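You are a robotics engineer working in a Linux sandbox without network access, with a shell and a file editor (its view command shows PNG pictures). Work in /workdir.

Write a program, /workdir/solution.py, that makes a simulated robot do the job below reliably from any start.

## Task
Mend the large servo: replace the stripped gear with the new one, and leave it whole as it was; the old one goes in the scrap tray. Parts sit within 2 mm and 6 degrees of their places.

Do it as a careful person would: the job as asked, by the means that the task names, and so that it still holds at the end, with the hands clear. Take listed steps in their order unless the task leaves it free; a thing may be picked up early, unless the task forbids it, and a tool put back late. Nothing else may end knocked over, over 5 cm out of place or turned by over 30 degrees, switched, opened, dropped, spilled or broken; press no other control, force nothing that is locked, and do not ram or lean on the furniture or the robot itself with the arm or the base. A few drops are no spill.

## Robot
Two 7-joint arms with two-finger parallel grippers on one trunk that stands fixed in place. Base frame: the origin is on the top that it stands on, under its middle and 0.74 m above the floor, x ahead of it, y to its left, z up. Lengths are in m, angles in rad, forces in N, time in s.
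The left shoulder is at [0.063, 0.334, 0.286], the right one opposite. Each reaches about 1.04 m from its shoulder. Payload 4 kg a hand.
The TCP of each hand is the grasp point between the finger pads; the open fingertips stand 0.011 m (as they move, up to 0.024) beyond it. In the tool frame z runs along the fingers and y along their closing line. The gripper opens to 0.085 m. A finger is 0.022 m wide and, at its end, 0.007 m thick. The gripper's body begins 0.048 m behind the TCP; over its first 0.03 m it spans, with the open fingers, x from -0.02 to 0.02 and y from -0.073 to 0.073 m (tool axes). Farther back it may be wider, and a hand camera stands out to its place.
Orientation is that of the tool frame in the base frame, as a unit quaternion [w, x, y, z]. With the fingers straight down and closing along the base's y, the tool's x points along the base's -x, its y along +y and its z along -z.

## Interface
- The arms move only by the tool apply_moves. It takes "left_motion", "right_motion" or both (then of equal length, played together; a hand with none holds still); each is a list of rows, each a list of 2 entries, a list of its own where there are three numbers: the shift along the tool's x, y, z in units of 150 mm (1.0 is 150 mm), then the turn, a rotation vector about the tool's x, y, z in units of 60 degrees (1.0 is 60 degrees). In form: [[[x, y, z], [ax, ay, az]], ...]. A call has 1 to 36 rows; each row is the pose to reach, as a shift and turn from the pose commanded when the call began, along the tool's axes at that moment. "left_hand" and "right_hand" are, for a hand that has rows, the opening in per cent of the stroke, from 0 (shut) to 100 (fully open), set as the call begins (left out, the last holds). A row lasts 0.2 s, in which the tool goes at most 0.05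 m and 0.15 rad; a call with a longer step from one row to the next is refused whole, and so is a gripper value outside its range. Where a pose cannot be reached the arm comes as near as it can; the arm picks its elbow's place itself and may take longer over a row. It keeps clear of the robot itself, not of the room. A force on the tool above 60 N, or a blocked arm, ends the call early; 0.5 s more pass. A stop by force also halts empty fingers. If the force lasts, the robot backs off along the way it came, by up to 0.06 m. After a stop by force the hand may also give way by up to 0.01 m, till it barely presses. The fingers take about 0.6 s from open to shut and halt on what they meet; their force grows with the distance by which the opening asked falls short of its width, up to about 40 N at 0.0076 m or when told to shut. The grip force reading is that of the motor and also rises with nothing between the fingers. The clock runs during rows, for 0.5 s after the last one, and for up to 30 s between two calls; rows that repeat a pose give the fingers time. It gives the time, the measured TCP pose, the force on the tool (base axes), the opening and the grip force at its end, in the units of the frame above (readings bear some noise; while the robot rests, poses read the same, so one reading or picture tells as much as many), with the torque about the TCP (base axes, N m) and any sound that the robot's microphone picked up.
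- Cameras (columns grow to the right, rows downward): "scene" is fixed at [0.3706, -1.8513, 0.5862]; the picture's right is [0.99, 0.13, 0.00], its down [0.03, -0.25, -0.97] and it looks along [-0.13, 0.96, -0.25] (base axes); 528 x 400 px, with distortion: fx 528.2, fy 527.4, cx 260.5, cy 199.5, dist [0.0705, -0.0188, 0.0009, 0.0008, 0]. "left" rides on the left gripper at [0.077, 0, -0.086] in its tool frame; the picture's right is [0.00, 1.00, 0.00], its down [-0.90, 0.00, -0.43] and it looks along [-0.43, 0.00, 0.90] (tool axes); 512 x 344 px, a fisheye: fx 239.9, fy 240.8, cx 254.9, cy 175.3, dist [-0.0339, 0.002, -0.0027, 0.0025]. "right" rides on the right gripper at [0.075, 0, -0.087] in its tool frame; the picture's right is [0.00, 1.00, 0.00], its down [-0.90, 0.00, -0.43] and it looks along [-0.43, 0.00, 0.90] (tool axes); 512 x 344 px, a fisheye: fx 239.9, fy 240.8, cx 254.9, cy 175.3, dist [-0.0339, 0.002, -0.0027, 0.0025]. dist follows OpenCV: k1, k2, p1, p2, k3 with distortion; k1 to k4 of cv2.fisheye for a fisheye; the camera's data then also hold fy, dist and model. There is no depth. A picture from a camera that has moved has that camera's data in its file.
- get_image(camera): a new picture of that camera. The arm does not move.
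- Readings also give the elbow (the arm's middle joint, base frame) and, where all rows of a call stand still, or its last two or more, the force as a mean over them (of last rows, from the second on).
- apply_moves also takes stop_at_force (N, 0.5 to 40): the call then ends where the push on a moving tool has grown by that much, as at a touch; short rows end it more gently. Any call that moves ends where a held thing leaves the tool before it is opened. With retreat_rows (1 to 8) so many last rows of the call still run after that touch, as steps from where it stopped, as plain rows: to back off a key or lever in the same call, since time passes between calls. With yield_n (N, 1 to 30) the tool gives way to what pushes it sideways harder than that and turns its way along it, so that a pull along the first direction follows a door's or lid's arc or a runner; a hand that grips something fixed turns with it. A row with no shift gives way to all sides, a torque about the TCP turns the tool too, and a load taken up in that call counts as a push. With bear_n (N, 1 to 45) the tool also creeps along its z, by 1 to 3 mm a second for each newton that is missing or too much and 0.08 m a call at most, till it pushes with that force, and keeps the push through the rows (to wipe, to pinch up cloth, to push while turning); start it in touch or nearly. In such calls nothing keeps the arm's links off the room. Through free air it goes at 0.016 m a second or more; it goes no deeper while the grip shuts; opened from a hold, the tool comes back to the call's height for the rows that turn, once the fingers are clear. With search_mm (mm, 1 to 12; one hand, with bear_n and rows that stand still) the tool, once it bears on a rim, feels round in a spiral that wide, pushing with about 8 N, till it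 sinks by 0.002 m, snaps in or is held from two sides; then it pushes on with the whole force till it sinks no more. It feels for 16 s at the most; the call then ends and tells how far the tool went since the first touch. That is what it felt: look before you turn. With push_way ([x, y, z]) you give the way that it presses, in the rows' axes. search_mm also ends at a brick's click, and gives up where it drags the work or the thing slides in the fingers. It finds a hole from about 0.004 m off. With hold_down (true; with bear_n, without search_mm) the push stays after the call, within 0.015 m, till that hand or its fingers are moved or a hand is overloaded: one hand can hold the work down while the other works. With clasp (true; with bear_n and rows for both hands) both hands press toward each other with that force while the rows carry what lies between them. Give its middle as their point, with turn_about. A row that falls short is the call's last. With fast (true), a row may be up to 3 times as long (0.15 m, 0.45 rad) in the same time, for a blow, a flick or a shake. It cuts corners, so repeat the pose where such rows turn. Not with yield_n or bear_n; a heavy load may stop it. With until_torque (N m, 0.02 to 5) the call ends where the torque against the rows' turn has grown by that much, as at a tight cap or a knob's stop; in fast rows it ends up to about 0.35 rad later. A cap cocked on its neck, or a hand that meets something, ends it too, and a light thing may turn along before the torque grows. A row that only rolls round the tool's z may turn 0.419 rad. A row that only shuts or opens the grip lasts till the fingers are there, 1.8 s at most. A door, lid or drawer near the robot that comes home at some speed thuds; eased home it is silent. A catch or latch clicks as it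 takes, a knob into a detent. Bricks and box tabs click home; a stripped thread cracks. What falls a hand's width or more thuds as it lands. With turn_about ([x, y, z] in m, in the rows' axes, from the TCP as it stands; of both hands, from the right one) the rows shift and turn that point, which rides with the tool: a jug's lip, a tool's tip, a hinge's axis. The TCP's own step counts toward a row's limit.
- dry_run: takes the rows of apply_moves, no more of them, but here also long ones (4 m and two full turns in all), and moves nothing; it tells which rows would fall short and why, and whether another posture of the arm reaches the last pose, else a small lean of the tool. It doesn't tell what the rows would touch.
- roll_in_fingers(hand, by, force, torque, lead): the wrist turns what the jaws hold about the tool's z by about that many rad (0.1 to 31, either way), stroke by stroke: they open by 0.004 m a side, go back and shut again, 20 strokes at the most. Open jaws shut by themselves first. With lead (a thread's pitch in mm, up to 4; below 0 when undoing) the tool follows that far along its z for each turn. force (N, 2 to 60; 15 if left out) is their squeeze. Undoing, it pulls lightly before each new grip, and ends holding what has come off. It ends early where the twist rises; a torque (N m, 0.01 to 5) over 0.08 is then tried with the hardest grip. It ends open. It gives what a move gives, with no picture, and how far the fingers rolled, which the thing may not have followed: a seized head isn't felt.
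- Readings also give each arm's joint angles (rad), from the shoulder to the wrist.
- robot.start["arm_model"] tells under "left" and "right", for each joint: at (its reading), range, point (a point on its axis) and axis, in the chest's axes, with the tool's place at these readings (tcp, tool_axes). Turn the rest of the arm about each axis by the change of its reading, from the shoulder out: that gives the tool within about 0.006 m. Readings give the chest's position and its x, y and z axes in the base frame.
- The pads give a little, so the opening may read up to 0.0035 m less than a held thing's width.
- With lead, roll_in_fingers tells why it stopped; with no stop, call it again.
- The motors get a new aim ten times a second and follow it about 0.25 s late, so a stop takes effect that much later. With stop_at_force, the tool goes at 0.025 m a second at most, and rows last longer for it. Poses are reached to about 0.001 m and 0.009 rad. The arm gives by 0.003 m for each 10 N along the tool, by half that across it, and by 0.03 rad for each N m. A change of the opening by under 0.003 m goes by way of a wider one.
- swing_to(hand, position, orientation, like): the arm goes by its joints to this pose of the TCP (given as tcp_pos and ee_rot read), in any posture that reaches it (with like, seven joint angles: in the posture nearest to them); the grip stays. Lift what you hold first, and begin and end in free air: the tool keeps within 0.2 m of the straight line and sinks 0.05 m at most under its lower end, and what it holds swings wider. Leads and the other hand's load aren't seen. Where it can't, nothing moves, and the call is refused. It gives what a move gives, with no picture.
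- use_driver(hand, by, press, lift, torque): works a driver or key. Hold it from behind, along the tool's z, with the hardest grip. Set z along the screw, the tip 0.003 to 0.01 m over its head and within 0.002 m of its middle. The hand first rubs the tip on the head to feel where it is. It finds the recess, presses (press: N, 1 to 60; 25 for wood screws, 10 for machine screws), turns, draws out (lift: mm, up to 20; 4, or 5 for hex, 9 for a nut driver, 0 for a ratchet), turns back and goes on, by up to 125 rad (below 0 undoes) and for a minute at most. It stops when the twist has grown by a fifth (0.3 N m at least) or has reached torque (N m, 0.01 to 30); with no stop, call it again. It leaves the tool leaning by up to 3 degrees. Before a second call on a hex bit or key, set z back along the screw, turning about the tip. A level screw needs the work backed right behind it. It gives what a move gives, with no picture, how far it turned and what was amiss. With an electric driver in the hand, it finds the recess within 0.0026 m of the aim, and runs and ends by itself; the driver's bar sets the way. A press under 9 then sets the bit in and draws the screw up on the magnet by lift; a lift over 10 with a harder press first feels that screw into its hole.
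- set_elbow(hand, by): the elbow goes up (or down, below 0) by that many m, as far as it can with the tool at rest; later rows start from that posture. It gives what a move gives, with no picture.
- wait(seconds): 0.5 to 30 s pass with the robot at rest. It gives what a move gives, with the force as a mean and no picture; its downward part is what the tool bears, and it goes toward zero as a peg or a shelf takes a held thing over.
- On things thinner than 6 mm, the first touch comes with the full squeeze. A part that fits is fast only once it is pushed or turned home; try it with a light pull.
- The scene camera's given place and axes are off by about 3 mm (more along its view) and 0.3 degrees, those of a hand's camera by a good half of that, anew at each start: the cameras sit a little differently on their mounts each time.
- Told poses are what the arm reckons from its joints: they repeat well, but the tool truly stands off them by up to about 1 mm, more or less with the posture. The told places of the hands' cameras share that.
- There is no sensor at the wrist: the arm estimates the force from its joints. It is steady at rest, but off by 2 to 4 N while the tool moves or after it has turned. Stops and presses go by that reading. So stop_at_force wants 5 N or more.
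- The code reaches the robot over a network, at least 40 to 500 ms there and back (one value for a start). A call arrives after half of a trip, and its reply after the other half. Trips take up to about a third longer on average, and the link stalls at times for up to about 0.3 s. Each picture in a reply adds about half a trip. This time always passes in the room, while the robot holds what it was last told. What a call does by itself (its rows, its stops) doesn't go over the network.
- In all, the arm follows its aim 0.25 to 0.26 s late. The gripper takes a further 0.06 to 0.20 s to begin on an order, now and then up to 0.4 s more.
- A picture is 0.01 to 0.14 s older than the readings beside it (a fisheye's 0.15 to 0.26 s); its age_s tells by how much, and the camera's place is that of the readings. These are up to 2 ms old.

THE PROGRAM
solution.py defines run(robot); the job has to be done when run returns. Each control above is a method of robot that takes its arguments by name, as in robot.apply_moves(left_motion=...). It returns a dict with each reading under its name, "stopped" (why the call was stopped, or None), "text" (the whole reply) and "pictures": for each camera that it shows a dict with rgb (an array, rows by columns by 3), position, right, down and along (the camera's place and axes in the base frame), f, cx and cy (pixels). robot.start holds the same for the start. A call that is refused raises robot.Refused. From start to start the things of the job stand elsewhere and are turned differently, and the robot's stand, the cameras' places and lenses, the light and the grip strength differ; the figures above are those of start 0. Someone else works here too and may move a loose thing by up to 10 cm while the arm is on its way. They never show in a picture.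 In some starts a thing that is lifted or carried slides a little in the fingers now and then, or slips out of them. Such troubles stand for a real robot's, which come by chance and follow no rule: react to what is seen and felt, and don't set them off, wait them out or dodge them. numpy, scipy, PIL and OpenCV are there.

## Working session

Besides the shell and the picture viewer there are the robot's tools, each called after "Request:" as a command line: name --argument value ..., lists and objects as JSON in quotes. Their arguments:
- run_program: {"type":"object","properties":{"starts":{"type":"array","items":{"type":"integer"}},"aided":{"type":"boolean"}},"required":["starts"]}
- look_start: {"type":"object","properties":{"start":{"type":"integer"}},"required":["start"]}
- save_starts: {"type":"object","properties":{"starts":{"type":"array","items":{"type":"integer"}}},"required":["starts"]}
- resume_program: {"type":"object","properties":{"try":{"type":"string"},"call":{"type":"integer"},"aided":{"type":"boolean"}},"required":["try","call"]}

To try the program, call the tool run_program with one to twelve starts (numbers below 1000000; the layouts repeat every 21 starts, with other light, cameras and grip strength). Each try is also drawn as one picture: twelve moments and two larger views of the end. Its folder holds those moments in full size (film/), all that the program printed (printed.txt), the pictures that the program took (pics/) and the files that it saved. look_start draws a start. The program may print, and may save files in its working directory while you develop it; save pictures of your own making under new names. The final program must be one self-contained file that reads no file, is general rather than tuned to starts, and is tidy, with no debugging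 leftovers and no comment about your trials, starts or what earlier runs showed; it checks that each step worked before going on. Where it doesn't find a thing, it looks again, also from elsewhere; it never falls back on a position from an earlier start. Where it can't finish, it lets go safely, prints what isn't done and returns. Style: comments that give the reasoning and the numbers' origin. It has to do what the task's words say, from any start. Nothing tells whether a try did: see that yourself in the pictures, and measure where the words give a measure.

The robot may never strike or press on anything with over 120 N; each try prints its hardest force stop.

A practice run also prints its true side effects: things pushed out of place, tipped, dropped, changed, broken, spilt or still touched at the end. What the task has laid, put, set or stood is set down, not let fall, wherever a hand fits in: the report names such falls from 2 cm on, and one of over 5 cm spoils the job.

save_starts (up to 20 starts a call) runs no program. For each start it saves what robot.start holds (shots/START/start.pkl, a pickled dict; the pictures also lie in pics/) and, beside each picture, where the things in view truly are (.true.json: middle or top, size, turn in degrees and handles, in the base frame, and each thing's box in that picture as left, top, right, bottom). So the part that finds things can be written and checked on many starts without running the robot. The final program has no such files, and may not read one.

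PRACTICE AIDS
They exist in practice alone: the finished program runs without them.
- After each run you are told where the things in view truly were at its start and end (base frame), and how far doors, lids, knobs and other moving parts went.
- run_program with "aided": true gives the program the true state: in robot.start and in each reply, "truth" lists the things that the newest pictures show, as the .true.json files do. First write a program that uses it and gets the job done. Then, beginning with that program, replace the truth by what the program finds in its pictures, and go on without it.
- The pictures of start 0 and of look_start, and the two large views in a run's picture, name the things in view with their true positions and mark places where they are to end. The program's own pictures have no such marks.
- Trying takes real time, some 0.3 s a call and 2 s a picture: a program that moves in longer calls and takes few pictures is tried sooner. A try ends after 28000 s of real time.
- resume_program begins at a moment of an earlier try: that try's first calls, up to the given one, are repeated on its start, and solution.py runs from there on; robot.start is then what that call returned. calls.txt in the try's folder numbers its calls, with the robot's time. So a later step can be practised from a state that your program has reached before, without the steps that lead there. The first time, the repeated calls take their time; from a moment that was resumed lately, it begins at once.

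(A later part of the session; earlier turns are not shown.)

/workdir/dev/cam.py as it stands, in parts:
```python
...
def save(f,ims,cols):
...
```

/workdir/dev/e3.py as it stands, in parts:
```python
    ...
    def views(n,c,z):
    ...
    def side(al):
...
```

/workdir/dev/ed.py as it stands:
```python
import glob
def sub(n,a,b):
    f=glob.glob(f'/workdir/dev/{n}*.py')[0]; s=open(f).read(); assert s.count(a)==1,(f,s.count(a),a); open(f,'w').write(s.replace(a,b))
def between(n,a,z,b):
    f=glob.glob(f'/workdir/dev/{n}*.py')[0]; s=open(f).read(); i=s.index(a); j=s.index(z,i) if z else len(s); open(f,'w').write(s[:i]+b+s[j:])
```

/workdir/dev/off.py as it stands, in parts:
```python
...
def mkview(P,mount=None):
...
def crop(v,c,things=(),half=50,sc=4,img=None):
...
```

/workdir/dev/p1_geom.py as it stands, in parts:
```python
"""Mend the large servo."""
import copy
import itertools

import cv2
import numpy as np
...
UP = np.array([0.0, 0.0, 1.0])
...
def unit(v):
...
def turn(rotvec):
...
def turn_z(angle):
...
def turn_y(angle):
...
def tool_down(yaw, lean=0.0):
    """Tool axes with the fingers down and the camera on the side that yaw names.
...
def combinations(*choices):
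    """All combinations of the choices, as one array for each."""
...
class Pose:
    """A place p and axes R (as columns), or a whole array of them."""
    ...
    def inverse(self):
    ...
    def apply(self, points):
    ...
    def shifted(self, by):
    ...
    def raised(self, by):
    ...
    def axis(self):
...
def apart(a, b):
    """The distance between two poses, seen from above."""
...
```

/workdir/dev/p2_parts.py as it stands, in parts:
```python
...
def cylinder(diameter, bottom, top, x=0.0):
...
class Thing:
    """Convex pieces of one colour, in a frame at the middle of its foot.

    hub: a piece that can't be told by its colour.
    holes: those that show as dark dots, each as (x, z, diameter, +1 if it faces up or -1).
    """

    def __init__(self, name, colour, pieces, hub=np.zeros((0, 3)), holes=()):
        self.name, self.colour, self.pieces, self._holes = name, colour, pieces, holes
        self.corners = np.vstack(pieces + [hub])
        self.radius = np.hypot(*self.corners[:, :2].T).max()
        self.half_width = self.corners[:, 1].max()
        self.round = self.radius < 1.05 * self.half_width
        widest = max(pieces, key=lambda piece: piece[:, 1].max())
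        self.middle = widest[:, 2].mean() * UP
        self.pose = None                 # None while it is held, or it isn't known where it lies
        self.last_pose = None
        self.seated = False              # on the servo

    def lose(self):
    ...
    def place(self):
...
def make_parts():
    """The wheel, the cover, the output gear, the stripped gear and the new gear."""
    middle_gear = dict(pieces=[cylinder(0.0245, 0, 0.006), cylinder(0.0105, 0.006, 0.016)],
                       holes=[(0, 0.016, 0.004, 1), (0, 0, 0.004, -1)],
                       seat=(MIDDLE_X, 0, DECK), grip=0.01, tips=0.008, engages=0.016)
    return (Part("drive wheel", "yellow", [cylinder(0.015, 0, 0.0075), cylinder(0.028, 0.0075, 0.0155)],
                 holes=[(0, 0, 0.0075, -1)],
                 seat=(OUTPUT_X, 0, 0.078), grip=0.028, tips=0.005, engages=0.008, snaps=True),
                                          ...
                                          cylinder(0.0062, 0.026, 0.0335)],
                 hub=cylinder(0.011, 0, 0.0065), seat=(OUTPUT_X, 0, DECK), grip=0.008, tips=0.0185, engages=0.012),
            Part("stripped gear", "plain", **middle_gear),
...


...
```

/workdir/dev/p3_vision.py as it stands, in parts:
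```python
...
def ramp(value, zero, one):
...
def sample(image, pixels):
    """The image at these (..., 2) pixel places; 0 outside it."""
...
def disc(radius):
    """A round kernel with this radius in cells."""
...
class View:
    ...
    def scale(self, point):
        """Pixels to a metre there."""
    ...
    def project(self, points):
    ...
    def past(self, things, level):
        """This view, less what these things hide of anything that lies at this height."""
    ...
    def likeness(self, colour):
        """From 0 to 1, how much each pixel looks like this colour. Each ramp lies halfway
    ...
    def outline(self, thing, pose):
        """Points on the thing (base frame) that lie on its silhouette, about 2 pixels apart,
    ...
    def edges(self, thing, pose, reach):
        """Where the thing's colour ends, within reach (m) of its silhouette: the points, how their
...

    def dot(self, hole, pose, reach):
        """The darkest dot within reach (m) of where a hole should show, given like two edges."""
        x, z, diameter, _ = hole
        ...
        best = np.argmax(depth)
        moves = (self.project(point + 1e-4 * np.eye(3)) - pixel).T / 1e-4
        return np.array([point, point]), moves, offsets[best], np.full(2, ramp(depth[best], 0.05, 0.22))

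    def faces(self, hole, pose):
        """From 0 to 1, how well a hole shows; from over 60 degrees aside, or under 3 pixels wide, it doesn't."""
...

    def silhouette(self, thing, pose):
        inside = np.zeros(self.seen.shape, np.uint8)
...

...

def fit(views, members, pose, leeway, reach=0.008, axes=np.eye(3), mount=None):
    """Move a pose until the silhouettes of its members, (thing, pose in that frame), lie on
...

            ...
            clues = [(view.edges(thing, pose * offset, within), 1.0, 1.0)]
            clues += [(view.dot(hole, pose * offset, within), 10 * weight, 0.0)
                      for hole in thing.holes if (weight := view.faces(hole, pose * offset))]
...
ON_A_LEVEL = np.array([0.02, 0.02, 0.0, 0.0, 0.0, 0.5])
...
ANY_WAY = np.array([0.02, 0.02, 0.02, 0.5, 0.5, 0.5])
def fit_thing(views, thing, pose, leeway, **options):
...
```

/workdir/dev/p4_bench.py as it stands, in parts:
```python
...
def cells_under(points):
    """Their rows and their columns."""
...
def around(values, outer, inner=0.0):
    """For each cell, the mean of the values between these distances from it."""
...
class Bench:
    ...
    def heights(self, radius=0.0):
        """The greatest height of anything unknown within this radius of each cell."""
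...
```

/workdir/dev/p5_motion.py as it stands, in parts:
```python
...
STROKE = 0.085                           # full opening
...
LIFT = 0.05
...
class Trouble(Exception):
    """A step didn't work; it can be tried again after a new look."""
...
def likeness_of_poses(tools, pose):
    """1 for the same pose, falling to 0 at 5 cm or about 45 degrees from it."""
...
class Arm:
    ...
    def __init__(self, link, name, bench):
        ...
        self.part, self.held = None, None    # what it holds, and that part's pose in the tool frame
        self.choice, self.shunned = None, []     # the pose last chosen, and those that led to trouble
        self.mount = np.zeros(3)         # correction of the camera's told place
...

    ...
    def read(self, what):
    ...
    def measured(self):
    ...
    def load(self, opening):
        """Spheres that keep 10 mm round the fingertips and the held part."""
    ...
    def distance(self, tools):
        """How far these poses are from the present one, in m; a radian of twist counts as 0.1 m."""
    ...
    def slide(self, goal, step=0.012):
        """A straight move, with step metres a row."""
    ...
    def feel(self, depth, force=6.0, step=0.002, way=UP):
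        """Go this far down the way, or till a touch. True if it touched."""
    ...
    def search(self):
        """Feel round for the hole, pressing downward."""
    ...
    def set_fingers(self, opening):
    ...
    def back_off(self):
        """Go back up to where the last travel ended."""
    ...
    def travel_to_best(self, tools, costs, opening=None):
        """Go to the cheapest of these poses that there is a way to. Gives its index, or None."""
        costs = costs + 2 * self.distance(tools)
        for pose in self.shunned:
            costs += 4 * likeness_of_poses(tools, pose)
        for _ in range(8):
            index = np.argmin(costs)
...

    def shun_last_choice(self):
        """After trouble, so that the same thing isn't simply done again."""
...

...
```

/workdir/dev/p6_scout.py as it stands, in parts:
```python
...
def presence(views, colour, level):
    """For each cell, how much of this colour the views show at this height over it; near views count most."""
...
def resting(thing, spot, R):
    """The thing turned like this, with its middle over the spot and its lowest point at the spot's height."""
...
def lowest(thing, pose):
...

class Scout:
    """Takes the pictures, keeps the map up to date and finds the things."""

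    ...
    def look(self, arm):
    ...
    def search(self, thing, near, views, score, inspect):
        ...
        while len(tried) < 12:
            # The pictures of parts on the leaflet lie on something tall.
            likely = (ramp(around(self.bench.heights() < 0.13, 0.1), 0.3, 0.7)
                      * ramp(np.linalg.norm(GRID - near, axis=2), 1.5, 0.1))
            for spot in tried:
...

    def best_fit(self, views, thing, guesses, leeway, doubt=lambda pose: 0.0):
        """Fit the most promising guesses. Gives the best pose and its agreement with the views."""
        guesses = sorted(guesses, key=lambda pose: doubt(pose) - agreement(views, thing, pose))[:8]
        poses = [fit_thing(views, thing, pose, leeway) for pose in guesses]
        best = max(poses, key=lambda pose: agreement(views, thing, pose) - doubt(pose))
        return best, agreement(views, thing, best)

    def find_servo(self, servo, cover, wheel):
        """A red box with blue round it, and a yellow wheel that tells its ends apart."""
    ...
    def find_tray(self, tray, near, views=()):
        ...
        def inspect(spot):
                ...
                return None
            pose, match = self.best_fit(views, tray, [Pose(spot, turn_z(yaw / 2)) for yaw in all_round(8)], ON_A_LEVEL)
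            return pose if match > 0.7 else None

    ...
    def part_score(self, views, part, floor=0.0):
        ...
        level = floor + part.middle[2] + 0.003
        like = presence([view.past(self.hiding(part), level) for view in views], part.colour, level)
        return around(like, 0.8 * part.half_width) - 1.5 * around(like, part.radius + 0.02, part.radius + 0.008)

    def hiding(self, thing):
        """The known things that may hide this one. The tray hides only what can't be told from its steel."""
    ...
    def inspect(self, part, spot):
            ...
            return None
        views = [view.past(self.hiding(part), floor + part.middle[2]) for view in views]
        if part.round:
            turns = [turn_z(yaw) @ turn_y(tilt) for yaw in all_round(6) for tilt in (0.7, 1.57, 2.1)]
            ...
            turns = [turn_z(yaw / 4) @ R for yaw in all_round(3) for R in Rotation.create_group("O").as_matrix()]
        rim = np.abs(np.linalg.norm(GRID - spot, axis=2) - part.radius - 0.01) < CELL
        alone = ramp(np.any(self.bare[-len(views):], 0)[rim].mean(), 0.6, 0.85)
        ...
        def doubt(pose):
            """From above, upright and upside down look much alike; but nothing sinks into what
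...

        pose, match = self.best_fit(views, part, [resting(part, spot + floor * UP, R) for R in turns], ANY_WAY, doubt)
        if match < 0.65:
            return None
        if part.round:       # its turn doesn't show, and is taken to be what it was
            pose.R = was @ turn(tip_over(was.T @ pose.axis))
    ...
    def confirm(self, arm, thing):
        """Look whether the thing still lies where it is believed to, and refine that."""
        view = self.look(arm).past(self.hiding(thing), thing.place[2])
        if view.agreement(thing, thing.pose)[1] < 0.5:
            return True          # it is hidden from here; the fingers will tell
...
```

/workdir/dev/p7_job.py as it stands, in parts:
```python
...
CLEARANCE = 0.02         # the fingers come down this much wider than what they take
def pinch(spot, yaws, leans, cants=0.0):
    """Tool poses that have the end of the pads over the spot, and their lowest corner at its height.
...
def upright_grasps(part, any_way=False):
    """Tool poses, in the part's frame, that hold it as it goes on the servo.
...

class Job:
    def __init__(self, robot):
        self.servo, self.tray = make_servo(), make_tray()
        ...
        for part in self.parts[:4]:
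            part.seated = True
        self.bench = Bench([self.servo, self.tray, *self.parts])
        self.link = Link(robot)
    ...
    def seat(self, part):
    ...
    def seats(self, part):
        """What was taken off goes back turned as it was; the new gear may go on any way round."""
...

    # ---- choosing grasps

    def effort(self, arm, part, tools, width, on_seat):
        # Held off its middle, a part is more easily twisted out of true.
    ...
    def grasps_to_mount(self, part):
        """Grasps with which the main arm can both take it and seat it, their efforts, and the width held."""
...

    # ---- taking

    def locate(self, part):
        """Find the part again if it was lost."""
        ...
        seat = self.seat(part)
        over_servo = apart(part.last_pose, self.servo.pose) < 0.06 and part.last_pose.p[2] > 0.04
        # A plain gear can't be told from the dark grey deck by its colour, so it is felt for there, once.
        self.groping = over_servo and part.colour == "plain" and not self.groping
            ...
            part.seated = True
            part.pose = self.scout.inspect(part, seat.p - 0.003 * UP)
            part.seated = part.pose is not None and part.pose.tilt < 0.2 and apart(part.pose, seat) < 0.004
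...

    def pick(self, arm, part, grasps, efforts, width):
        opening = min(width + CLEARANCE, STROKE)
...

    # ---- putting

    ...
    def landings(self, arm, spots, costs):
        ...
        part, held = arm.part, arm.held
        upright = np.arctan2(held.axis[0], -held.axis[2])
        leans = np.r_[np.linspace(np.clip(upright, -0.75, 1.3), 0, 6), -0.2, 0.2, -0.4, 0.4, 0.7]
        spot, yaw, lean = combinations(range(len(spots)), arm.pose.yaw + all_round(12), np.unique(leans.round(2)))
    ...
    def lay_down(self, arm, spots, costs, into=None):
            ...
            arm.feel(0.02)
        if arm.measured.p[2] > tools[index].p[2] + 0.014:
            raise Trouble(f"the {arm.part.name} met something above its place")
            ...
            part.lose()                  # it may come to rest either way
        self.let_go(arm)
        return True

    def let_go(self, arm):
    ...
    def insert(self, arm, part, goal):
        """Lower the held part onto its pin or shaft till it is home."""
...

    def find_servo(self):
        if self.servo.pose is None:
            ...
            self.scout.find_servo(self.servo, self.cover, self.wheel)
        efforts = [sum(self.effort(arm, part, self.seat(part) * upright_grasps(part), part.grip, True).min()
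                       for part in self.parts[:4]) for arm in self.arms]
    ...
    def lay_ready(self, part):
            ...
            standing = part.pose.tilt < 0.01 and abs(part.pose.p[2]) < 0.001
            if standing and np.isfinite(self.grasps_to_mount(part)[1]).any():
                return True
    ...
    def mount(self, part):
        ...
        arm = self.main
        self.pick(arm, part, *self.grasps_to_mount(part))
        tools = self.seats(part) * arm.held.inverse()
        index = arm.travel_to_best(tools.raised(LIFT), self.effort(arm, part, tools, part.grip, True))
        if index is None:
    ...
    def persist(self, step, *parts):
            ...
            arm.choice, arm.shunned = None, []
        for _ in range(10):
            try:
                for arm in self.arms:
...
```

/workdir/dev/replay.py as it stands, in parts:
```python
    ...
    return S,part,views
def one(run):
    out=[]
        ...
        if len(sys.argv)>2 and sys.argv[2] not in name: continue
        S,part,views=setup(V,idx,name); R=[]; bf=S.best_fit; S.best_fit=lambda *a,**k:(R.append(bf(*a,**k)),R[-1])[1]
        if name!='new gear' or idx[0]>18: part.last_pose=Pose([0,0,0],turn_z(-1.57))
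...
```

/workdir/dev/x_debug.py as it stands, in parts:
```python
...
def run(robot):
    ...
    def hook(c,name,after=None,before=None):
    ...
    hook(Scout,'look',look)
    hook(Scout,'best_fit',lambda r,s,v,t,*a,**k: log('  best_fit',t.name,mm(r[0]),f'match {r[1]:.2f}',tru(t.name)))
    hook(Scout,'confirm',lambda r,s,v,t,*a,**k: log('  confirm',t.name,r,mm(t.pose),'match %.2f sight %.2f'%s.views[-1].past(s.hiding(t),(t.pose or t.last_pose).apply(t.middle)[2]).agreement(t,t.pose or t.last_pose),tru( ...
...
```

```bash
cd /workdir && cat > /tmp/m.py <<'EOF'
import sys
exec(open('/workdir/dev/off.py').read())
ims=[]
for run,i,name in [(148,26,'gear cover'),(149,27,'gear cover'),(151,21,'gear cover'),(155,22,'gear cover'),(157,21,'gear cover'),(161,26,'gear cover'),(148,39,'output gear'),(151,17,'drive wheel')]:
    V=load(f'/workdir/runs/019_start{run}/views.pkl')
    for k in (i-2,i-1,i):
        v=mkview(V[k]); c=next(t['centre'] for P in V[i:i-3:-1] for t in P['truth'] if t['name']==name)
        ims.append(crop(v,c,half=60 if 'cover' in name else 30,sc=1.75 if 'cover' in name else 3.5))
save('/tmp/v.png',ims,6)
EOF
python3 /tmp/m.py
```

```text
(no output)
```

View /tmp/v.png

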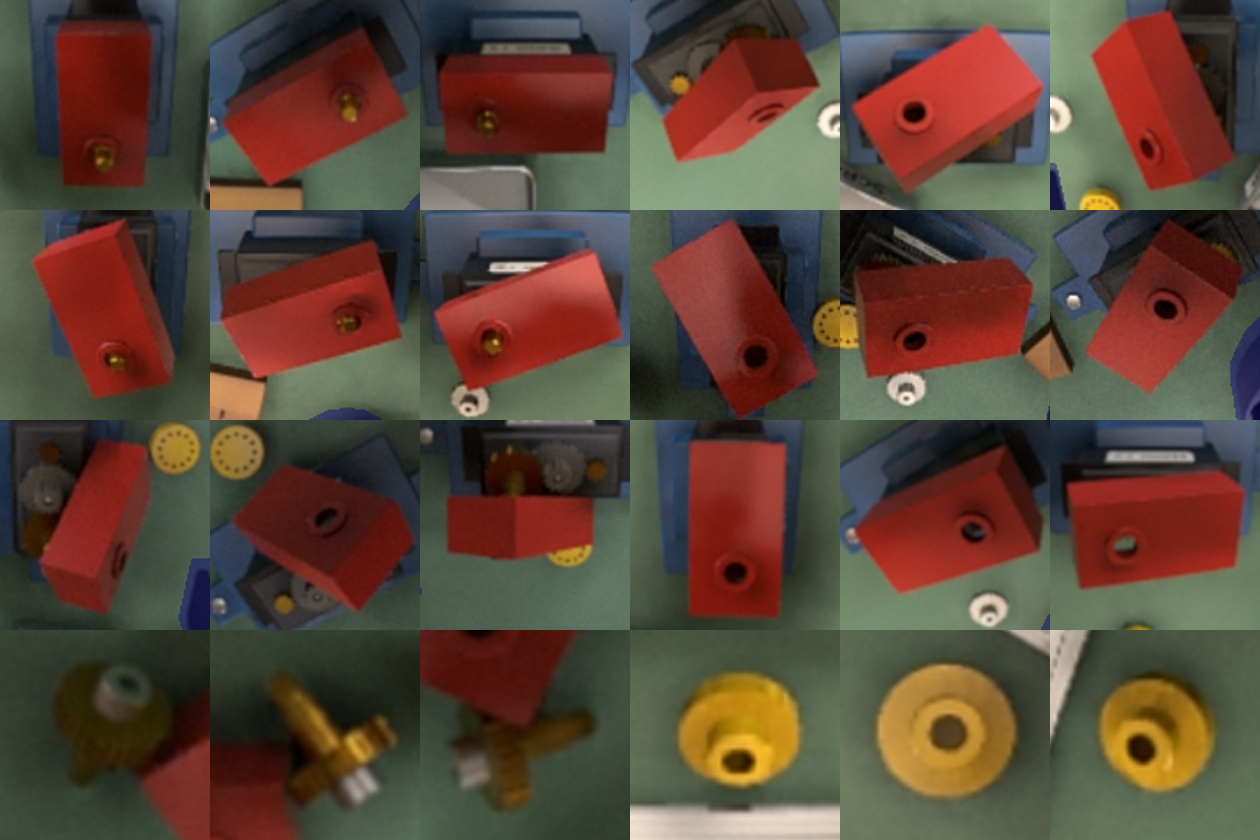

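```bash
cd /workdir && cat > /tmp/e.py <<'EOF'
import sys; sys.path.insert(0,'/workdir/dev')
from ed import *
between('p3','''    def dot(self''','''        moves = (self.project(point + 1e-4''','''    def dot(self, thing, hole, pose, reach):
        """The clearest dot within reach (m) of where a hole should show, given like two edges."""
        def shade(pixels):
            return sample(self.bright, pixels) * (0.4 + 0.6 * sample(self.likeness(thing.colour), pixels))

        x, z, diameter, _ = hole
        point = pose.apply([x, 0, z])
        pixel = self.project(point)
        steps = np.arange(-1, 1.01, 0.1) * (reach * self.scale(point) + 1)
        offsets = np.stack(np.meshgrid(steps, steps), -1).reshape(-1, 2)
        ring = self.project(pose.apply(cylinder(1.6 * diameter, z, z, x)[:24:2])) - pixel
        # A bore is a quarter to two thirds darker than all round it, which a shadow or a flank isn't.
        rim = shade(pixel + offsets[:, None] + ring).min(1)
        depth = 1 - shade(pixel + offsets[:, None] + 0.2 * ring).mean(1) / (rim + 0.01)
        best = np.argmax(depth)
''')
between('p3','''    def silhouette(self''','''def fit(views''','''    def silhouette(self, pieces, pose):
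        inside = np.zeros(self.seen.shape, np.uint8)
        for piece in pieces:
            pixels = self.project(pose.apply(piece))
            pixels -= 0.5 * unit(pixels - pixels.mean(0))      # the filling adds half a pixel
            cv2.fillConvexPoly(inside, cv2.convexHull(np.round(16 * pixels).astype(np.int32)), 1, shift=4)
        return inside

    def agreement(self, thing, pose, roughly=False):
        """Overlap (0 to 1) of the silhouette with the thing's colour in and 4 mm round it,
        and the share of the silhouette that is in sight. Unless roughly, its holes count too."""
        inside, hub = self.silhouette(thing.pieces, pose), self.silhouette(thing.hubs, pose)
        rim = cv2.dilate(inside, disc(min(0.004 * self.scale(pose.p) + 1, 12))) - inside
        like = np.where(hub, inside, self.likeness(thing.colour)) * self.seen
        in_sight = (inside * self.seen).sum()
        overlap = (inside * like).sum() / (in_sight + (rim * like).sum() + 1)
        for hole in () if roughly else thing.holes:
            if weight := self.faces(hole, pose):
                overlap *= 1 + weight * (0.35 * self.dot(thing, hole, pose, 0.0005)[3][0] - 0.25)
        return overlap, in_sight / (inside.sum() + 1.0)


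def agreement(views, thing, pose, roughly=False):
    overlap, in_sight = np.array([view.agreement(thing, pose, roughly) for view in views]).T
    return overlap @ in_sight / max(in_sight.sum(), 0.3)


''')
sub('p3','view.dot(hole, pose * offset, within)','view.dot(thing, hole, pose * offset, within)')
sub('p2',"hub: a piece that can't be told by its colour.","hubs: pieces that can't be told by their colour.")
sub('p2','''hub=np.zeros((0, 3)), holes=()):
        self.name, self.colour, self.pieces, self._holes = name, colour, pieces, holes
        self.corners = np.vstack(pieces + [hub])''','''hubs=(), holes=()):
        self.name, self.colour, self.pieces, self.hubs, self._holes = name, colour, pieces, hubs, holes
        self.corners = np.vstack([*pieces, *hubs])''')
sub('p2','hub=cylinder(0.011, 0, 0.0065)','hubs=[cylinder(0.011, 0, 0.0065)]')
between('p6','''    def best_fit(self''','''    def find_servo''','''    def best_fit(self, views, thing, guesses, leeway, doubt=lambda pose: 0.0):
        """Fit the most promising guesses. Gives the best pose and its agreement with the views."""
        guesses = sorted(guesses, key=lambda pose: doubt(pose) - agreement(views, thing, pose, roughly=True))
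        poses = [fit_thing(views, thing, pose, leeway) for pose in guesses[:10]]
        best = max(poses, key=lambda pose: agreement(views, thing, pose) - doubt(pose))
        return best, agreement(views, thing, best)

''')
sub('p6','''        views = [view.past(self.hiding(part), floor + part.middle[2]) for view in views]
''','''        if not floor:        # on the servo it lies on top of all else
            views = [view.past(self.hiding(part), part.middle[2]) for view in views]
''')
between('p6','''        pose, match = self.best_fit(views, part, [resting''','''        if part.round:       # its turn''','''        guesses = [resting(part, spot + (floor + height) * UP, R) for R in turns for height in (0, 0.012, 0.024)]
        pose, match = self.best_fit(views, part, guesses, ANY_WAY, doubt)
        # A fit finds the middle even where it has the turn wrong, so all turns are tried from there.
        for _ in range(2):
            guesses = [pose * Pose(part.middle - R @ part.middle, R) for R in turns]
            pose, match = self.best_fit(views, part, guesses, ANY_WAY, doubt)
        # Look-alikes score up to 0.62, but don't turn up on a spot that was bare before.
        if match < (0.55 if self.bench.carved[cells_under(pose.apply(part.middle))] == 0 else 0.68):
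            return None
''')
sub('p6','''        like = presence([view.past(self.hiding(part), level) for view in views], part.colour, level)
''','''        like = presence([view if floor else view.past(self.hiding(part), level) for view in views], part.colour, level)
''')
sub('p7','''            part.seated = True
            part.pose = self.scout.inspect''','''            part.pose = self.scout.inspect''')
EOF
python3 /tmp/e.py && time python3 dev/replay.py '019' '' all
```

```text
019/148 v11 new gear 2.4s m 0.98 err [-1.  1.  0.] tilt 0+0
019/148 v16 drive wh 1.9s m 0.90 err [-1.  1.  0.] tilt 180-2
019/148 v21 drive wh 2.2s m 0.90 err [0. 0. 1.] tilt 90+2
019/148 v26 gear cov 3.4s m 1.01 err [-1.  0.  0.] tilt 0+2
019/148 v31 gear cov 4.3s m 1.05 err [-1.  1.  0.] tilt 0+0
019/148 v36 output g 1.9s m 0.60 false 
019/148 v39 output g 1.7s m 0.73 err [2. 3. 1.] tilt 113-26
019/148 v43 output g 2.0s m 0.59 false 
019/148 v46 output g 1.7s m 0.64 false 
019/148 v51 output g 1.7s m 0.59 false 
019/148 v54 output g 1.8s m 0.65 false ACCEPTED
019/148 v61 output g 2.0s m 0.43 false 
019/148 v66 output g 1.9s m 0.29 false 
019/149 v17 new gear 3.9s m 0.97 err [-0. -1.  0.] tilt 0+0
019/149 v22 drive wh 2.9s m 0.92 err [-0. -0.  0.] tilt 0+5
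019/149 v27 gear cov 5.3s m 0.88 err [-3.  1. -8.] tilt 45+114
019/151 v12 new gear 3.8s m 0.95 err [1. 1. 0.] tilt 0+0
019/151 v17 drive wh 3.4s m 0.98 err [1. 1. 0.] tilt 180-0
019/151 v21 gear cov 5.6s m 1.03 err [1. 1. 0.] tilt 11-2
019/151 v26 gear cov 5.1s m 0.93 err [1. 0. 2.] tilt 90+1
019/151 v31 gear cov 4.7s m 1.04 err [1. 0. 0.] tilt 0+0
019/151 v36 gear cov 3.6s m 0.94 err [1. 0. 1.] tilt 177-1
019/151 v41 gear cov 4.3s m 0.94 err [1. 0. 1.] tilt 177-1
019/151 v46 gear cov 3.8s m 0.94 err [ 0. -2.  2.] tilt 90+0
019/151 v51 gear cov 4.4s m 0.93 err [1. 1. 1.] tilt 177-1
019/153 v13 new gear 2.2s m 0.92 err [-0. -0.  0.] tilt 0+0
019/153 v24 drive wh 1.5s m 0.62 false 
019/153 v38 drive wh 1.5s m 0.60 false 
019/155 v13 new gear 2.0s m 1.00 err [ 0. -1.  0.] tilt 0+0
019/155 v18 drive wh 2.0s m 0.92 err [ 1. -2. -0.] tilt 0+0
019/155 v22 gear cov 4.2s m 1.04 err [ 1. -1. -1.] tilt 17-1
019/155 v28 output g 2.4s m 0.91 err [ 1. -1. -2.] tilt 44+0
019/155 v34 stripped 3.0s m 0.89 err [ 1. -1.  0.] tilt 0+0
019/155 v42 new gear 3.2s m 0.92 err [ 0. -1.  2.] tilt 122-2
019/157 v12 new gear 2.1s m 0.96 err [-0.  0.  0.] tilt 0+0
019/157 v17 drive wh 2.1s m 0.92 err [ 1.  0. -0.] tilt 0+0
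019/157 v21 gear cov 4.1s m 0.94 err [-1.  0. -1.] tilt 62+1
019/161 v11 new gear 3.8s m 0.90 err [ 0. -1.  0.] tilt 0+0
019/161 v16 drive wh 2.9s m 1.02 err [ 1. -0.  2.] tilt 180-1
019/161 v21 drive wh 2.6s m 0.73 err [0. 3. 2.] tilt 90+4
019/161 v26 gear cov 3.8s m 1.04 err [ 0. -0.  1.] tilt 16+1
019/161 v37 gear cov 3.0s m 0.37 false 
019/161 v61 gear cov 4.9s m 0.26 false 
019/161 v70 gear cov 4.3s m 0.37 false 
019/166 v11 new gear 2.5s m 0.97 err [-1.  0.  0.] tilt 0+0
019/166 v16 drive wh 1.9s m 1.04 err [-0.  1.  1.] tilt 180-1
46 cases 3 bad; false matches ['0.60', '0.60', '0.62', '0.64', '0.65'] true ['0.73', '0.73', '0.88', '0.89', '0.90', '0.90']
real	1m56.993s
user	3m17.760s
sys	0m9.922s
```

```bash
cd /workdir && cat > /tmp/m.py <<'EOF'
import sys,re
exec(open('/workdir/dev/off.py').read())
ims=[]
for run,ii in [(148,(36,43,46,51,54)),(153,(24,38))]:
    V=load(f'/workdir/runs/019_start{run}/views.pkl'); L=open(f'/workdir/runs/019_start{run}/log.txt').read()
    for i in ii:
        c=np.array(re.search(r'  look %d .*?best_fit [a-z ]+ \[(.*?)\]'%i,L,re.S)[1].split(),float)/1000; print(run,i,c*1000,{k:(p[0]*1000).round() for k,p in V[i]['poses'].items() if 'wheel' in k})
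        for k in (i-2,i-1,i): ims.append(crop(mkview(V[k]),c,half=50,sc=1.4))
ims+=[0*ims[0]]*(-len(ims)%9)
save('/tmp/v.png',ims,9)
EOF
python3 /tmp/m.py
```

```text
148 36 [212.2 403.1   3.6] {'drive wheel': array([340., 100.,   0.])}
148 43 [210.6 446.4   5.7] {'drive wheel': array([340., 100.,   0.])}
148 46 [247.2 444.    8.5] {'drive wheel': array([340., 100.,   0.])}
148 51 [242.8 437.8  14. ] {'drive wheel': array([340., 100.,   0.])}
148 54 [333.3 101.7   1.9] {'drive wheel': array([340., 100.,   0.])}
153 24 [  87.3 -608.8   12.4] {}
153 38 [  94.2 -653.    13. ] {}
```

View /tmp/v.png

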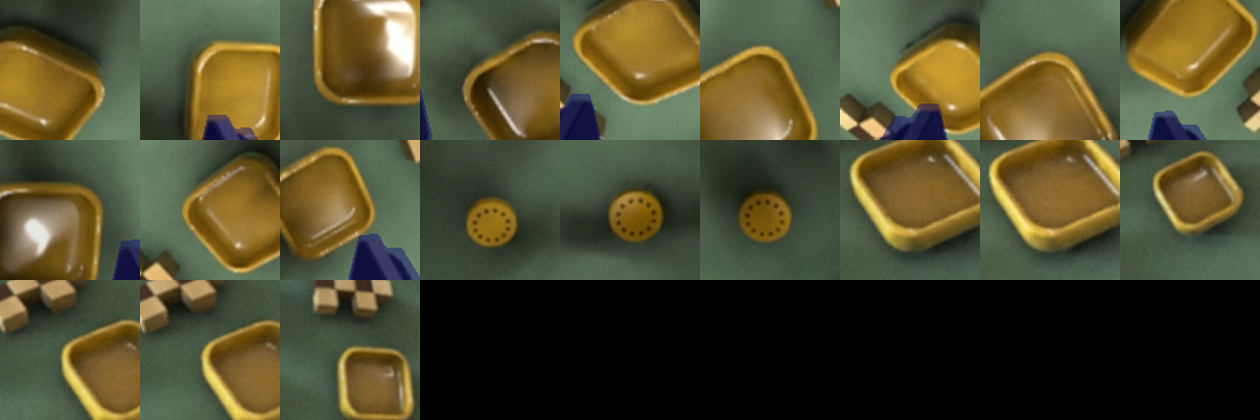

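```bash
cd /workdir && cat > /tmp/e.py <<'EOF'
import sys; sys.path.insert(0,'/workdir/dev')
from ed import *
sub('p3','max(in_sight.sum(), 0.3)','max(in_sight.sum(), 0.3 * len(views))')
between('p6','''    def best_fit(self''','''    def find_servo''','')
sub('p6','''class Scout:''','''def best_fit(views, thing, guesses, leeway, doubt=lambda pose: 0.0, rivals=()):
    """Fit the most promising guesses. Gives the best of them and the rivals."""
    guesses = sorted(guesses, key=lambda pose: doubt(pose) - agreement(views, thing, pose, roughly=True))
    poses = [fit_thing(views, thing, pose, leeway) for pose in guesses[:10]]
    return max([*rivals, *poses], key=lambda pose: agreement(views, thing, pose) - doubt(pose))


def ways_to_lie(part):
    """Turns of the part, such that a fit gets to any other from one of them."""
    if part.round:
        return [np.eye(3), turn_y(np.pi)] + [turn_z(yaw) @ turn_y(tilt)
                                             for yaw in all_round(8) for tilt in (0.5, 1.0, 1.57, 2.1, 2.6)]
    skews = [0 * UP, 0.52 * UP, -0.52 * UP, [0.78, 0, 0], [0, 0.78, 0]]
    return [turn(skew) @ R for skew in skews for R in Rotation.create_group("O").as_matrix()]


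class Scout:''')
sub('p6','''            pose, match = self.best_fit(views, tray, [Pose(spot, turn_z(yaw / 2)) for yaw in all_round(8)], ON_A_LEVEL)
            return pose if match > 0.7 else None''','''            pose = best_fit(views, tray, [Pose(spot, turn_z(yaw / 2)) for yaw in all_round(8)], ON_A_LEVEL)
            return pose if agreement(views, tray, pose) > 0.7 else None''')
between('p6','''        if part.round:
            turns = [turn_z''','''        rim = np.abs''','')
between('p6','''        guesses = [resting(part''','''        if part.round:       # its turn''','''        turns, heights = ways_to_lie(part), floor + np.array([0, 0.012, 0.024] if floor else [0])
        guesses = [resting(part, spot + height * UP, R) for R in turns for height in heights]
        pose = best_fit(views, part, guesses, ANY_WAY, doubt)
        # A fit finds the middle even where it has the turn wrong, so all turns are tried from there.
        for _ in range(2):
            guesses = [pose * Pose(part.middle - R @ part.middle, R) for R in turns]
            pose = best_fit(views, part, guesses, ANY_WAY, doubt, [pose])
        # Look-alikes score up to 0.65, but don't turn up on a spot that was bare before.
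        was_bare = self.bench.carved[cells_under(pose.apply(part.middle))] == 0
        if agreement(views, part, pose) < (0.55 if was_bare else 0.7):
            return None
''')
sub('p6','''            # The pictures of parts on the leaflet lie on something tall.
            likely = (ramp(around(self.bench.heights() < 0.13, 0.1), 0.3, 0.7)
''','''            # The pictures of parts on the leaflet lie on something tall; what has fallen, on a spot seen bare.
            likely = (ramp(around(self.bench.heights() < 0.13, 0.1), 0.3, 0.7)
                      * (1 + 0.5 * around(self.bench.carved == 0, 0.01))
''')
sub('replay','R=[]; bf=S.best_fit; S.best_fit=lambda *a,**k:(R.append(bf(*a,**k)),R[-1])[1]','R=[]; globals()["best_fit"]=lambda *a,**k:(r:=BF(*a,**k),R.append((r,agreement(a[0],a[1],r))))[0]')
sub('replay','def one(run):','BF=best_fit\ndef one(run):')
sub('x_debug',"""    hook(Scout,'best_fit',lambda r,s,v,t,*a,**k: log('  best_fit',t.name,mm(r[0]),f'match {r[1]:.2f}',tru(t.name)))""",
"""    BF=globals().setdefault('_BF',best_fit); cnt=[0]
    def bf(v,t,*a,**k):
        r=BF(v,t,*a,**k); cnt[0]=cnt[0]+1 if len(a)>3 else 0
        if len(a)<3 or cnt[0]==2: log('  best_fit',t.name,mm(r),f'match {agreement(v,t,r):.2f}',tru(t.name))
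        return r
    globals()['best_fit']=bf""")
EOF
python3 /tmp/e.py && time python3 dev/replay.py '01[5-9]'
```

```text
019/148 v39 output g 2.8s m 0.72 err [2. 2. 2.] tilt 113-29
74 cases 1 bad; false matches ['0.60', '0.61', '0.62', '0.63', '0.64'] true ['0.72', '0.74', '0.88', '0.89', '0.90', '0.90']
real	3m7.209s
user	5m34.833s
sys	0m12.388s
```

```bash
cd /workdir && python3 dev/replay.py '019_start161' wheel all; python3 dev/vv.py 019_start161 19:22 'drive wheel' 45 4
```

```text
019/161 v16 drive wh 2.6s m 1.02 err [ 1. -0.  2.] tilt 180-2
019/161 v21 drive wh 2.6s m 0.74 err [-1.  3.  1.] tilt 90+6
2 cases 0 bad; false matches [] true ['0.74', '1.02']
```

View /tmp/v.png

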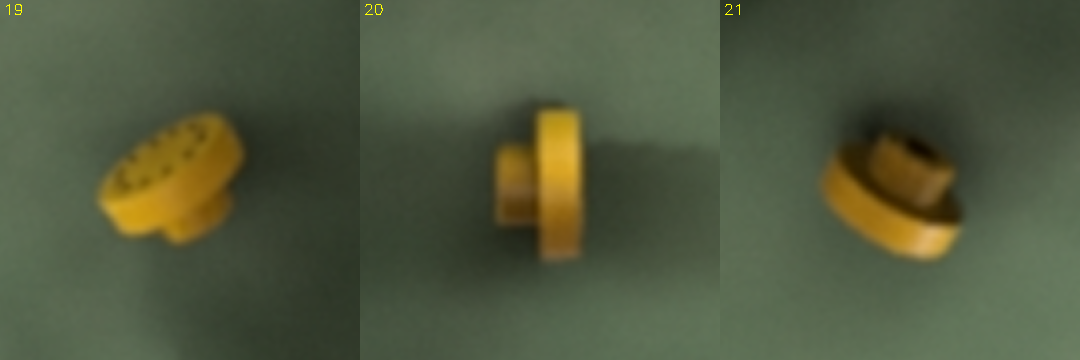

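```bash
cd /workdir && cat > /tmp/e.py <<'EOF'
import sys; sys.path.insert(0,'/workdir/dev')
from ed import *
sub('p6','''        for _ in range(2):
            guesses = [pose * Pose(part.middle - R @ part.middle, R) for R in turns]
''','''        for some in (turns, [R for R in turns if R[2, 2] < -0.4], turns):
            guesses = [pose * Pose(part.middle - R @ part.middle, R) for R in some]
''')
sub('p6','''so all turns are tried from there.''','''so all turns are tried again
        # from there; the flipped ones get a round of their own, as they have much the same outline.''')
sub('x_debug','cnt[0]==2','cnt[0]==3')
EOF
python3 /tmp/e.py && python3 dev/replay.py '019_start161' wheel all
```

```text
019/161 v16 drive wh 4.6s m 1.02 err [ 1. -0.  2.] tilt 180-2
019/161 v21 drive wh 3.9s m 0.88 err [-0. -0.  1.] tilt 90+1
2 cases 0 bad; false matches [] true ['0.88', '1.02']
```

```bash
cd /workdir && cat > /tmp/e.py <<'EOF'
import sys; sys.path.insert(0,'/workdir/dev')
from ed import *
sub('p1','import copy\nimport itertools\n','import copy\nimport itertools\nfrom collections import namedtuple\n')
sub('p7','''class Job:
''','''# Grasps of one width by one arm: tool poses in the part's frame, the ways that they are come at
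# from, the poses that this begins at, and their efforts. sure: it is known how the part will be held.
Offer = namedtuple("Offer", "arm grasps ways hovers efforts width opening sure")


class Job:
''')
between('p7','''    def effort(self, arm, part''','''    # ---- taking''','''    def effort_at_seat(self, arm, part, tools, opening=None):
        # Held off its middle, a part is more easily twisted out of true.
        effort = arm.effort(tools, opening or part.grip + CLEARANCE, tips_fit=True) + 50 * apart(tools, self.seat(part))
        if part in (self.stripped, self.new):
            # The middle gear has the motor's pinion on one side and a pin on the other:
            # the fingers fit in only across the servo, within 15 degrees.
            effort[np.abs(tools.R[:, :, 1] @ self.servo.pose.R[:, 0]) > 0.27] = np.inf
        return effort

    def offer(self, arm, part, grasps, costs, width, clearance=CLEARANCE, sure=True):
        """From its seat a part is drawn straight up; elsewhere the hand comes and goes along its fingers."""
        tools, opening = part.pose * grasps, min(width + clearance, STROKE)
        ways = np.where(part.seated, UP, -tools.axis)
        if part.seated:
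            efforts = self.effort_at_seat(arm, part, tools, opening)
        else:
            efforts = arm.effort(tools, opening, ways) + 50 * apart(tools, part.pose)
        return Offer(arm, grasps, ways, tools.shifted(LIFT * ways), efforts + costs, width, opening, sure)

    def offers_to_move(self, arm, part):
        """All ways to get hold of the part."""
        grasps = upright_grasps(part, any_way=not part.seated)
        costs = 2 * (np.pi - grasps.tilt) + 8 * np.abs(grasps.R[:, 2, 1])
        if self.groping:                 # just over the deck, and wide enough for a gear at its edge
            return [self.offer(arm, part, grasps.raised(0.002 - part.tips), costs, 0.036, sure=False)]
        if part.seated:
            return [self.offer(arm, part, grasps, costs, part.grip)]
        kinds = [(*kind, False) for kind in level_grasps(part)]
        if part.pose.tilt < 0.9:
            kinds.append((grasps, costs, part.grip, True))
        # Where room is short, the fingers make do with 4 mm a side.
        return [self.offer(arm, part, grasps, costs + extra, width, clearance, sure)
                for grasps, costs, width, sure in kinds for clearance, extra in ((CLEARANCE, 0), (0.008, 3))]

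    def offer_to_mount(self, part):
        """Grasps with which the main arm can both take it and seat it."""
        grasps = upright_grasps(part)
        self.bench.ignored = [other for other in self.parts if other.seated] + [part]     # those above will be off
        at_seat = np.min([self.effort_at_seat(self.main, part, seat * grasps) for seat in self.seats(part)], 0)
        self.bench.ignored = [part]
        return self.offer(self.main, part, grasps, 2 * at_seat, part.grip)

''')
sub('p7','''# Grasps of one width by''','''def level_grasps(part):
    """Grasps that close along a level line, for a part that has toppled or is hemmed in.
    Gives for each of twelve lines the tool poses in the part's frame, their costs, and the width met."""
    R = part.pose.R
    square = np.cross(R[:, 2], UP) if part.round else R[:, np.argmin(np.abs(R[2, :2]))]
    height = max(part.place[2] - 0.006, lowest(part, part.pose) + 0.002, 0.002)
    for yaw in np.arctan2(square[1], square[0]) + all_round(24)[:12]:
        line = turn_z(yaw)[:, 1]
        span = (part.pose.apply(part.corners) - part.place) @ line
        yaws, leans = combinations((yaw, yaw + np.pi), np.linspace(-0.75, 1.2, 14))
        spot = np.r_[part.place[:2], height] + (span.max() + span.min()) / 2 * line
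        grasps = part.pose.inverse() * pinch(spot, yaws, leans)
        # Held squarely across its axis, it is righted by a lean of the hand: by up to 100 degrees at
        # a time, so from upside down by way of its side. The cover stands safer on its long side.
        own = np.abs(line @ R)
        askew = np.arcsin(min(own[2], 1)) if part.round else np.arccos(min(own[:2].max(), 1)) + 0.2 * own[1]
        lean_needed = np.arccos(np.clip(grasps.R[:, 2] @ tool_down(0.0, 0.2)[2], -1, 1))
        yield grasps, 8 + 4 * lean_needed ** 2 + 2 * leans ** 2 + 20 * min(askew, 0.7), np.ptp(span)


# Grasps of one width by''')
between('p7','''    def pick(self''','''    # ---- putting''','''    def pick(self, part, offer):
        arm, on_servo = offer.arm, self.over_servo(part.pose)
        index = arm.travel_to_best(offer.hovers, offer.efforts, offer.opening)
        if index is None:
            raise Trouble(f"there is no clear way to the {part.name}")
        if part.seated:
            self.scout.look(arm)         # for a fresh sight of the free places
        elif not self.scout.confirm(arm, part):
            raise Trouble(f"the {part.name} is no longer where it was")
        tool = part.pose * offer.grasps[index]
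        arm.slide(tool.shifted(0.03 * offer.ways[index]))
        arm.feel(0.03, force=10, step=0.005, way=offer.ways[index])
        amiss = None
        if np.linalg.norm(arm.measured.p - tool.p) > (0.003 if offer.sure else 0.006):
            amiss = f"the fingers met something on their way to the {part.name}"
        else:
            arm.set_fingers(0)
            # The pads give, so the opening may read up to 3.5 mm less.
            if not max(offer.sure * (offer.width - 0.004), 0.005) < arm.width < offer.width + 0.003:
                amiss = f"the fingers shut to {1000 * arm.width:.1f} mm, which isn't the {part.name}"
        arm.held = arm.measured.inverse() * part.pose
        arm.held = arm.held.shifted([0, -arm.held.apply(part.middle)[1], 0])     # the fingers centre it
        part.lose()
        if amiss:
            arm.set_fingers(offer.opening)
            raise Trouble(amiss)
        arm.part, arm.sure, self.groping = part, offer.sure, False
        if on_servo:                     # it may hang on the shaft or a pin
            arm.hover = arm.pose.raised(LIFT)
        arm.back_off()

    def take(self, part, arms):
        """Have the part in hand, if it can well be done by the first of these arms. Gives the arm."""
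        for arm in arms:
            if arm.part is part:
                return arm
        self.locate(part)
        offers = [offer for arm in arms for offer in self.offers_to_move(arm, part)]
        costs = [(offer.efforts + offer.arm.dislike(offer.hovers)).min() + 8 * arms.index(offer.arm) for offer in offers]
        if not np.isfinite(min(costs)):
            part.lose()                  # new views may show more room round it
            raise Trouble(f"neither hand can get at the {part.name}")
        best = offers[np.argmin(costs)]
        self.pick(part, best)
        return best.arm

''')
sub('p7','''        over_servo = apart(part.last_pose, self.servo.pose) < 0.06 and part.last_pose.p[2] > 0.04
''','''        over_servo = self.over_servo(part.last_pose)
''')
sub('p7','''    # ---- choosing grasps
''','''    def over_servo(self, pose):
        return apart(pose, self.servo.pose) < 0.06 and pose.p[2] > 0.04

    # ---- choosing grasps
''')
sub('p7','''        upright = np.arctan2(held.axis[0], -held.axis[2])
''','''        upright = np.arctan2(held.axis[0], -held.axis[2]) if abs(held.axis[1]) < 0.6 else 0.0
''')
between('p7','''        if arm.measured.p[2] > tools[index].p[2] + 0.014:''','''        self.let_go(arm)
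        return True
''','''        # An early touch may be another thing there; if it comes again, the part hangs lower than was thought.
        if arm.measured.p[2] > tools[index].p[2] + 0.014 and arm.sure:
            arm.sure = False
            raise Trouble(f"the {arm.part.name} met something above its place")
        part, pose = arm.part, arm.measured * arm.held
        part.pose = resting(part, pose.apply(part.middle) * [1, 1, 0], turn_z(pose.yaw))
        if into is None and not (arm.sure and max(pose.tilt, part.last_pose.tilt) < 0.25):
            part.lose()                  # it may come to rest any way
''')
sub('p7','sum(self.effort(arm, part, self.seat(part) * upright_grasps(part), part.grip, True).min()','sum(self.effort_at_seat(arm, part, self.seat(part) * upright_grasps(part)).min()')
sub('p7','np.isfinite(self.grasps_to_mount(part)[1]).any()','np.isfinite(self.offer_to_mount(part).efforts).any()')
sub('p7','self.pick(arm, part, *self.grasps_to_mount(part))','self.pick(part, self.offer_to_mount(part))')
sub('p7','self.effort(arm, part, tools, part.grip, True))','self.effort_at_seat(arm, part, tools))')
sub('p7','for _ in range(10):\n            try:','for _ in range(12):\n            try:')
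sub('p5','''        self.choice, self.shunned = None, []  ''','''        self.sure = False                # whether that pose can be trusted
        self.choice, self.shunned = None, []  ''')
sub('p5','''        costs = costs + 2 * self.distance(tools)
        for pose in self.shunned:
            costs += 4 * likeness_of_poses(tools, pose)
''','''        costs = costs + 2 * self.distance(tools) + self.dislike(tools)
''')
sub('p5','''    def shun_last_choice(self):''','''    def dislike(self, tools):
        return sum(4 * likeness_of_poses(tools, pose) for pose in self.shunned)

    def shun_last_choice(self):''')
sub('p6','''        view = self.look(arm).past(self.hiding(thing), thing.place[2])
''','''        view = self.look(arm).past(self.hiding(thing, thing.place[2]), thing.place[2])
''')
EOF
python3 /tmp/e.py; grep -n "hiding" dev/*.py
```

```text
dev/p6_scout.py:179:        like = presence([view if floor else view.past(self.hiding(part), level) for view in views], part.colour, level)
dev/p6_scout.py:182:    def hiding(self, thing):
dev/p6_scout.py:199:            views = [view.past(self.hiding(part), part.middle[2]) for view in views]
dev/p6_scout.py:232:        view = self.look(arm).past(self.hiding(thing, thing.place[2]), thing.place[2])
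dev/x_debug.py:50:    hook(Scout,'confirm',lambda r,s,v,t,*a,**k: log('  confirm',t.name,r,mm(t.pose),'match %.2f sight %.2f'%s.views[-1].past(s.hiding(t),(t.pose or t.last_pose).apply(t.middle)[2]).agreement(t,t.pose or t.last_pose),tru(t.name)))
```

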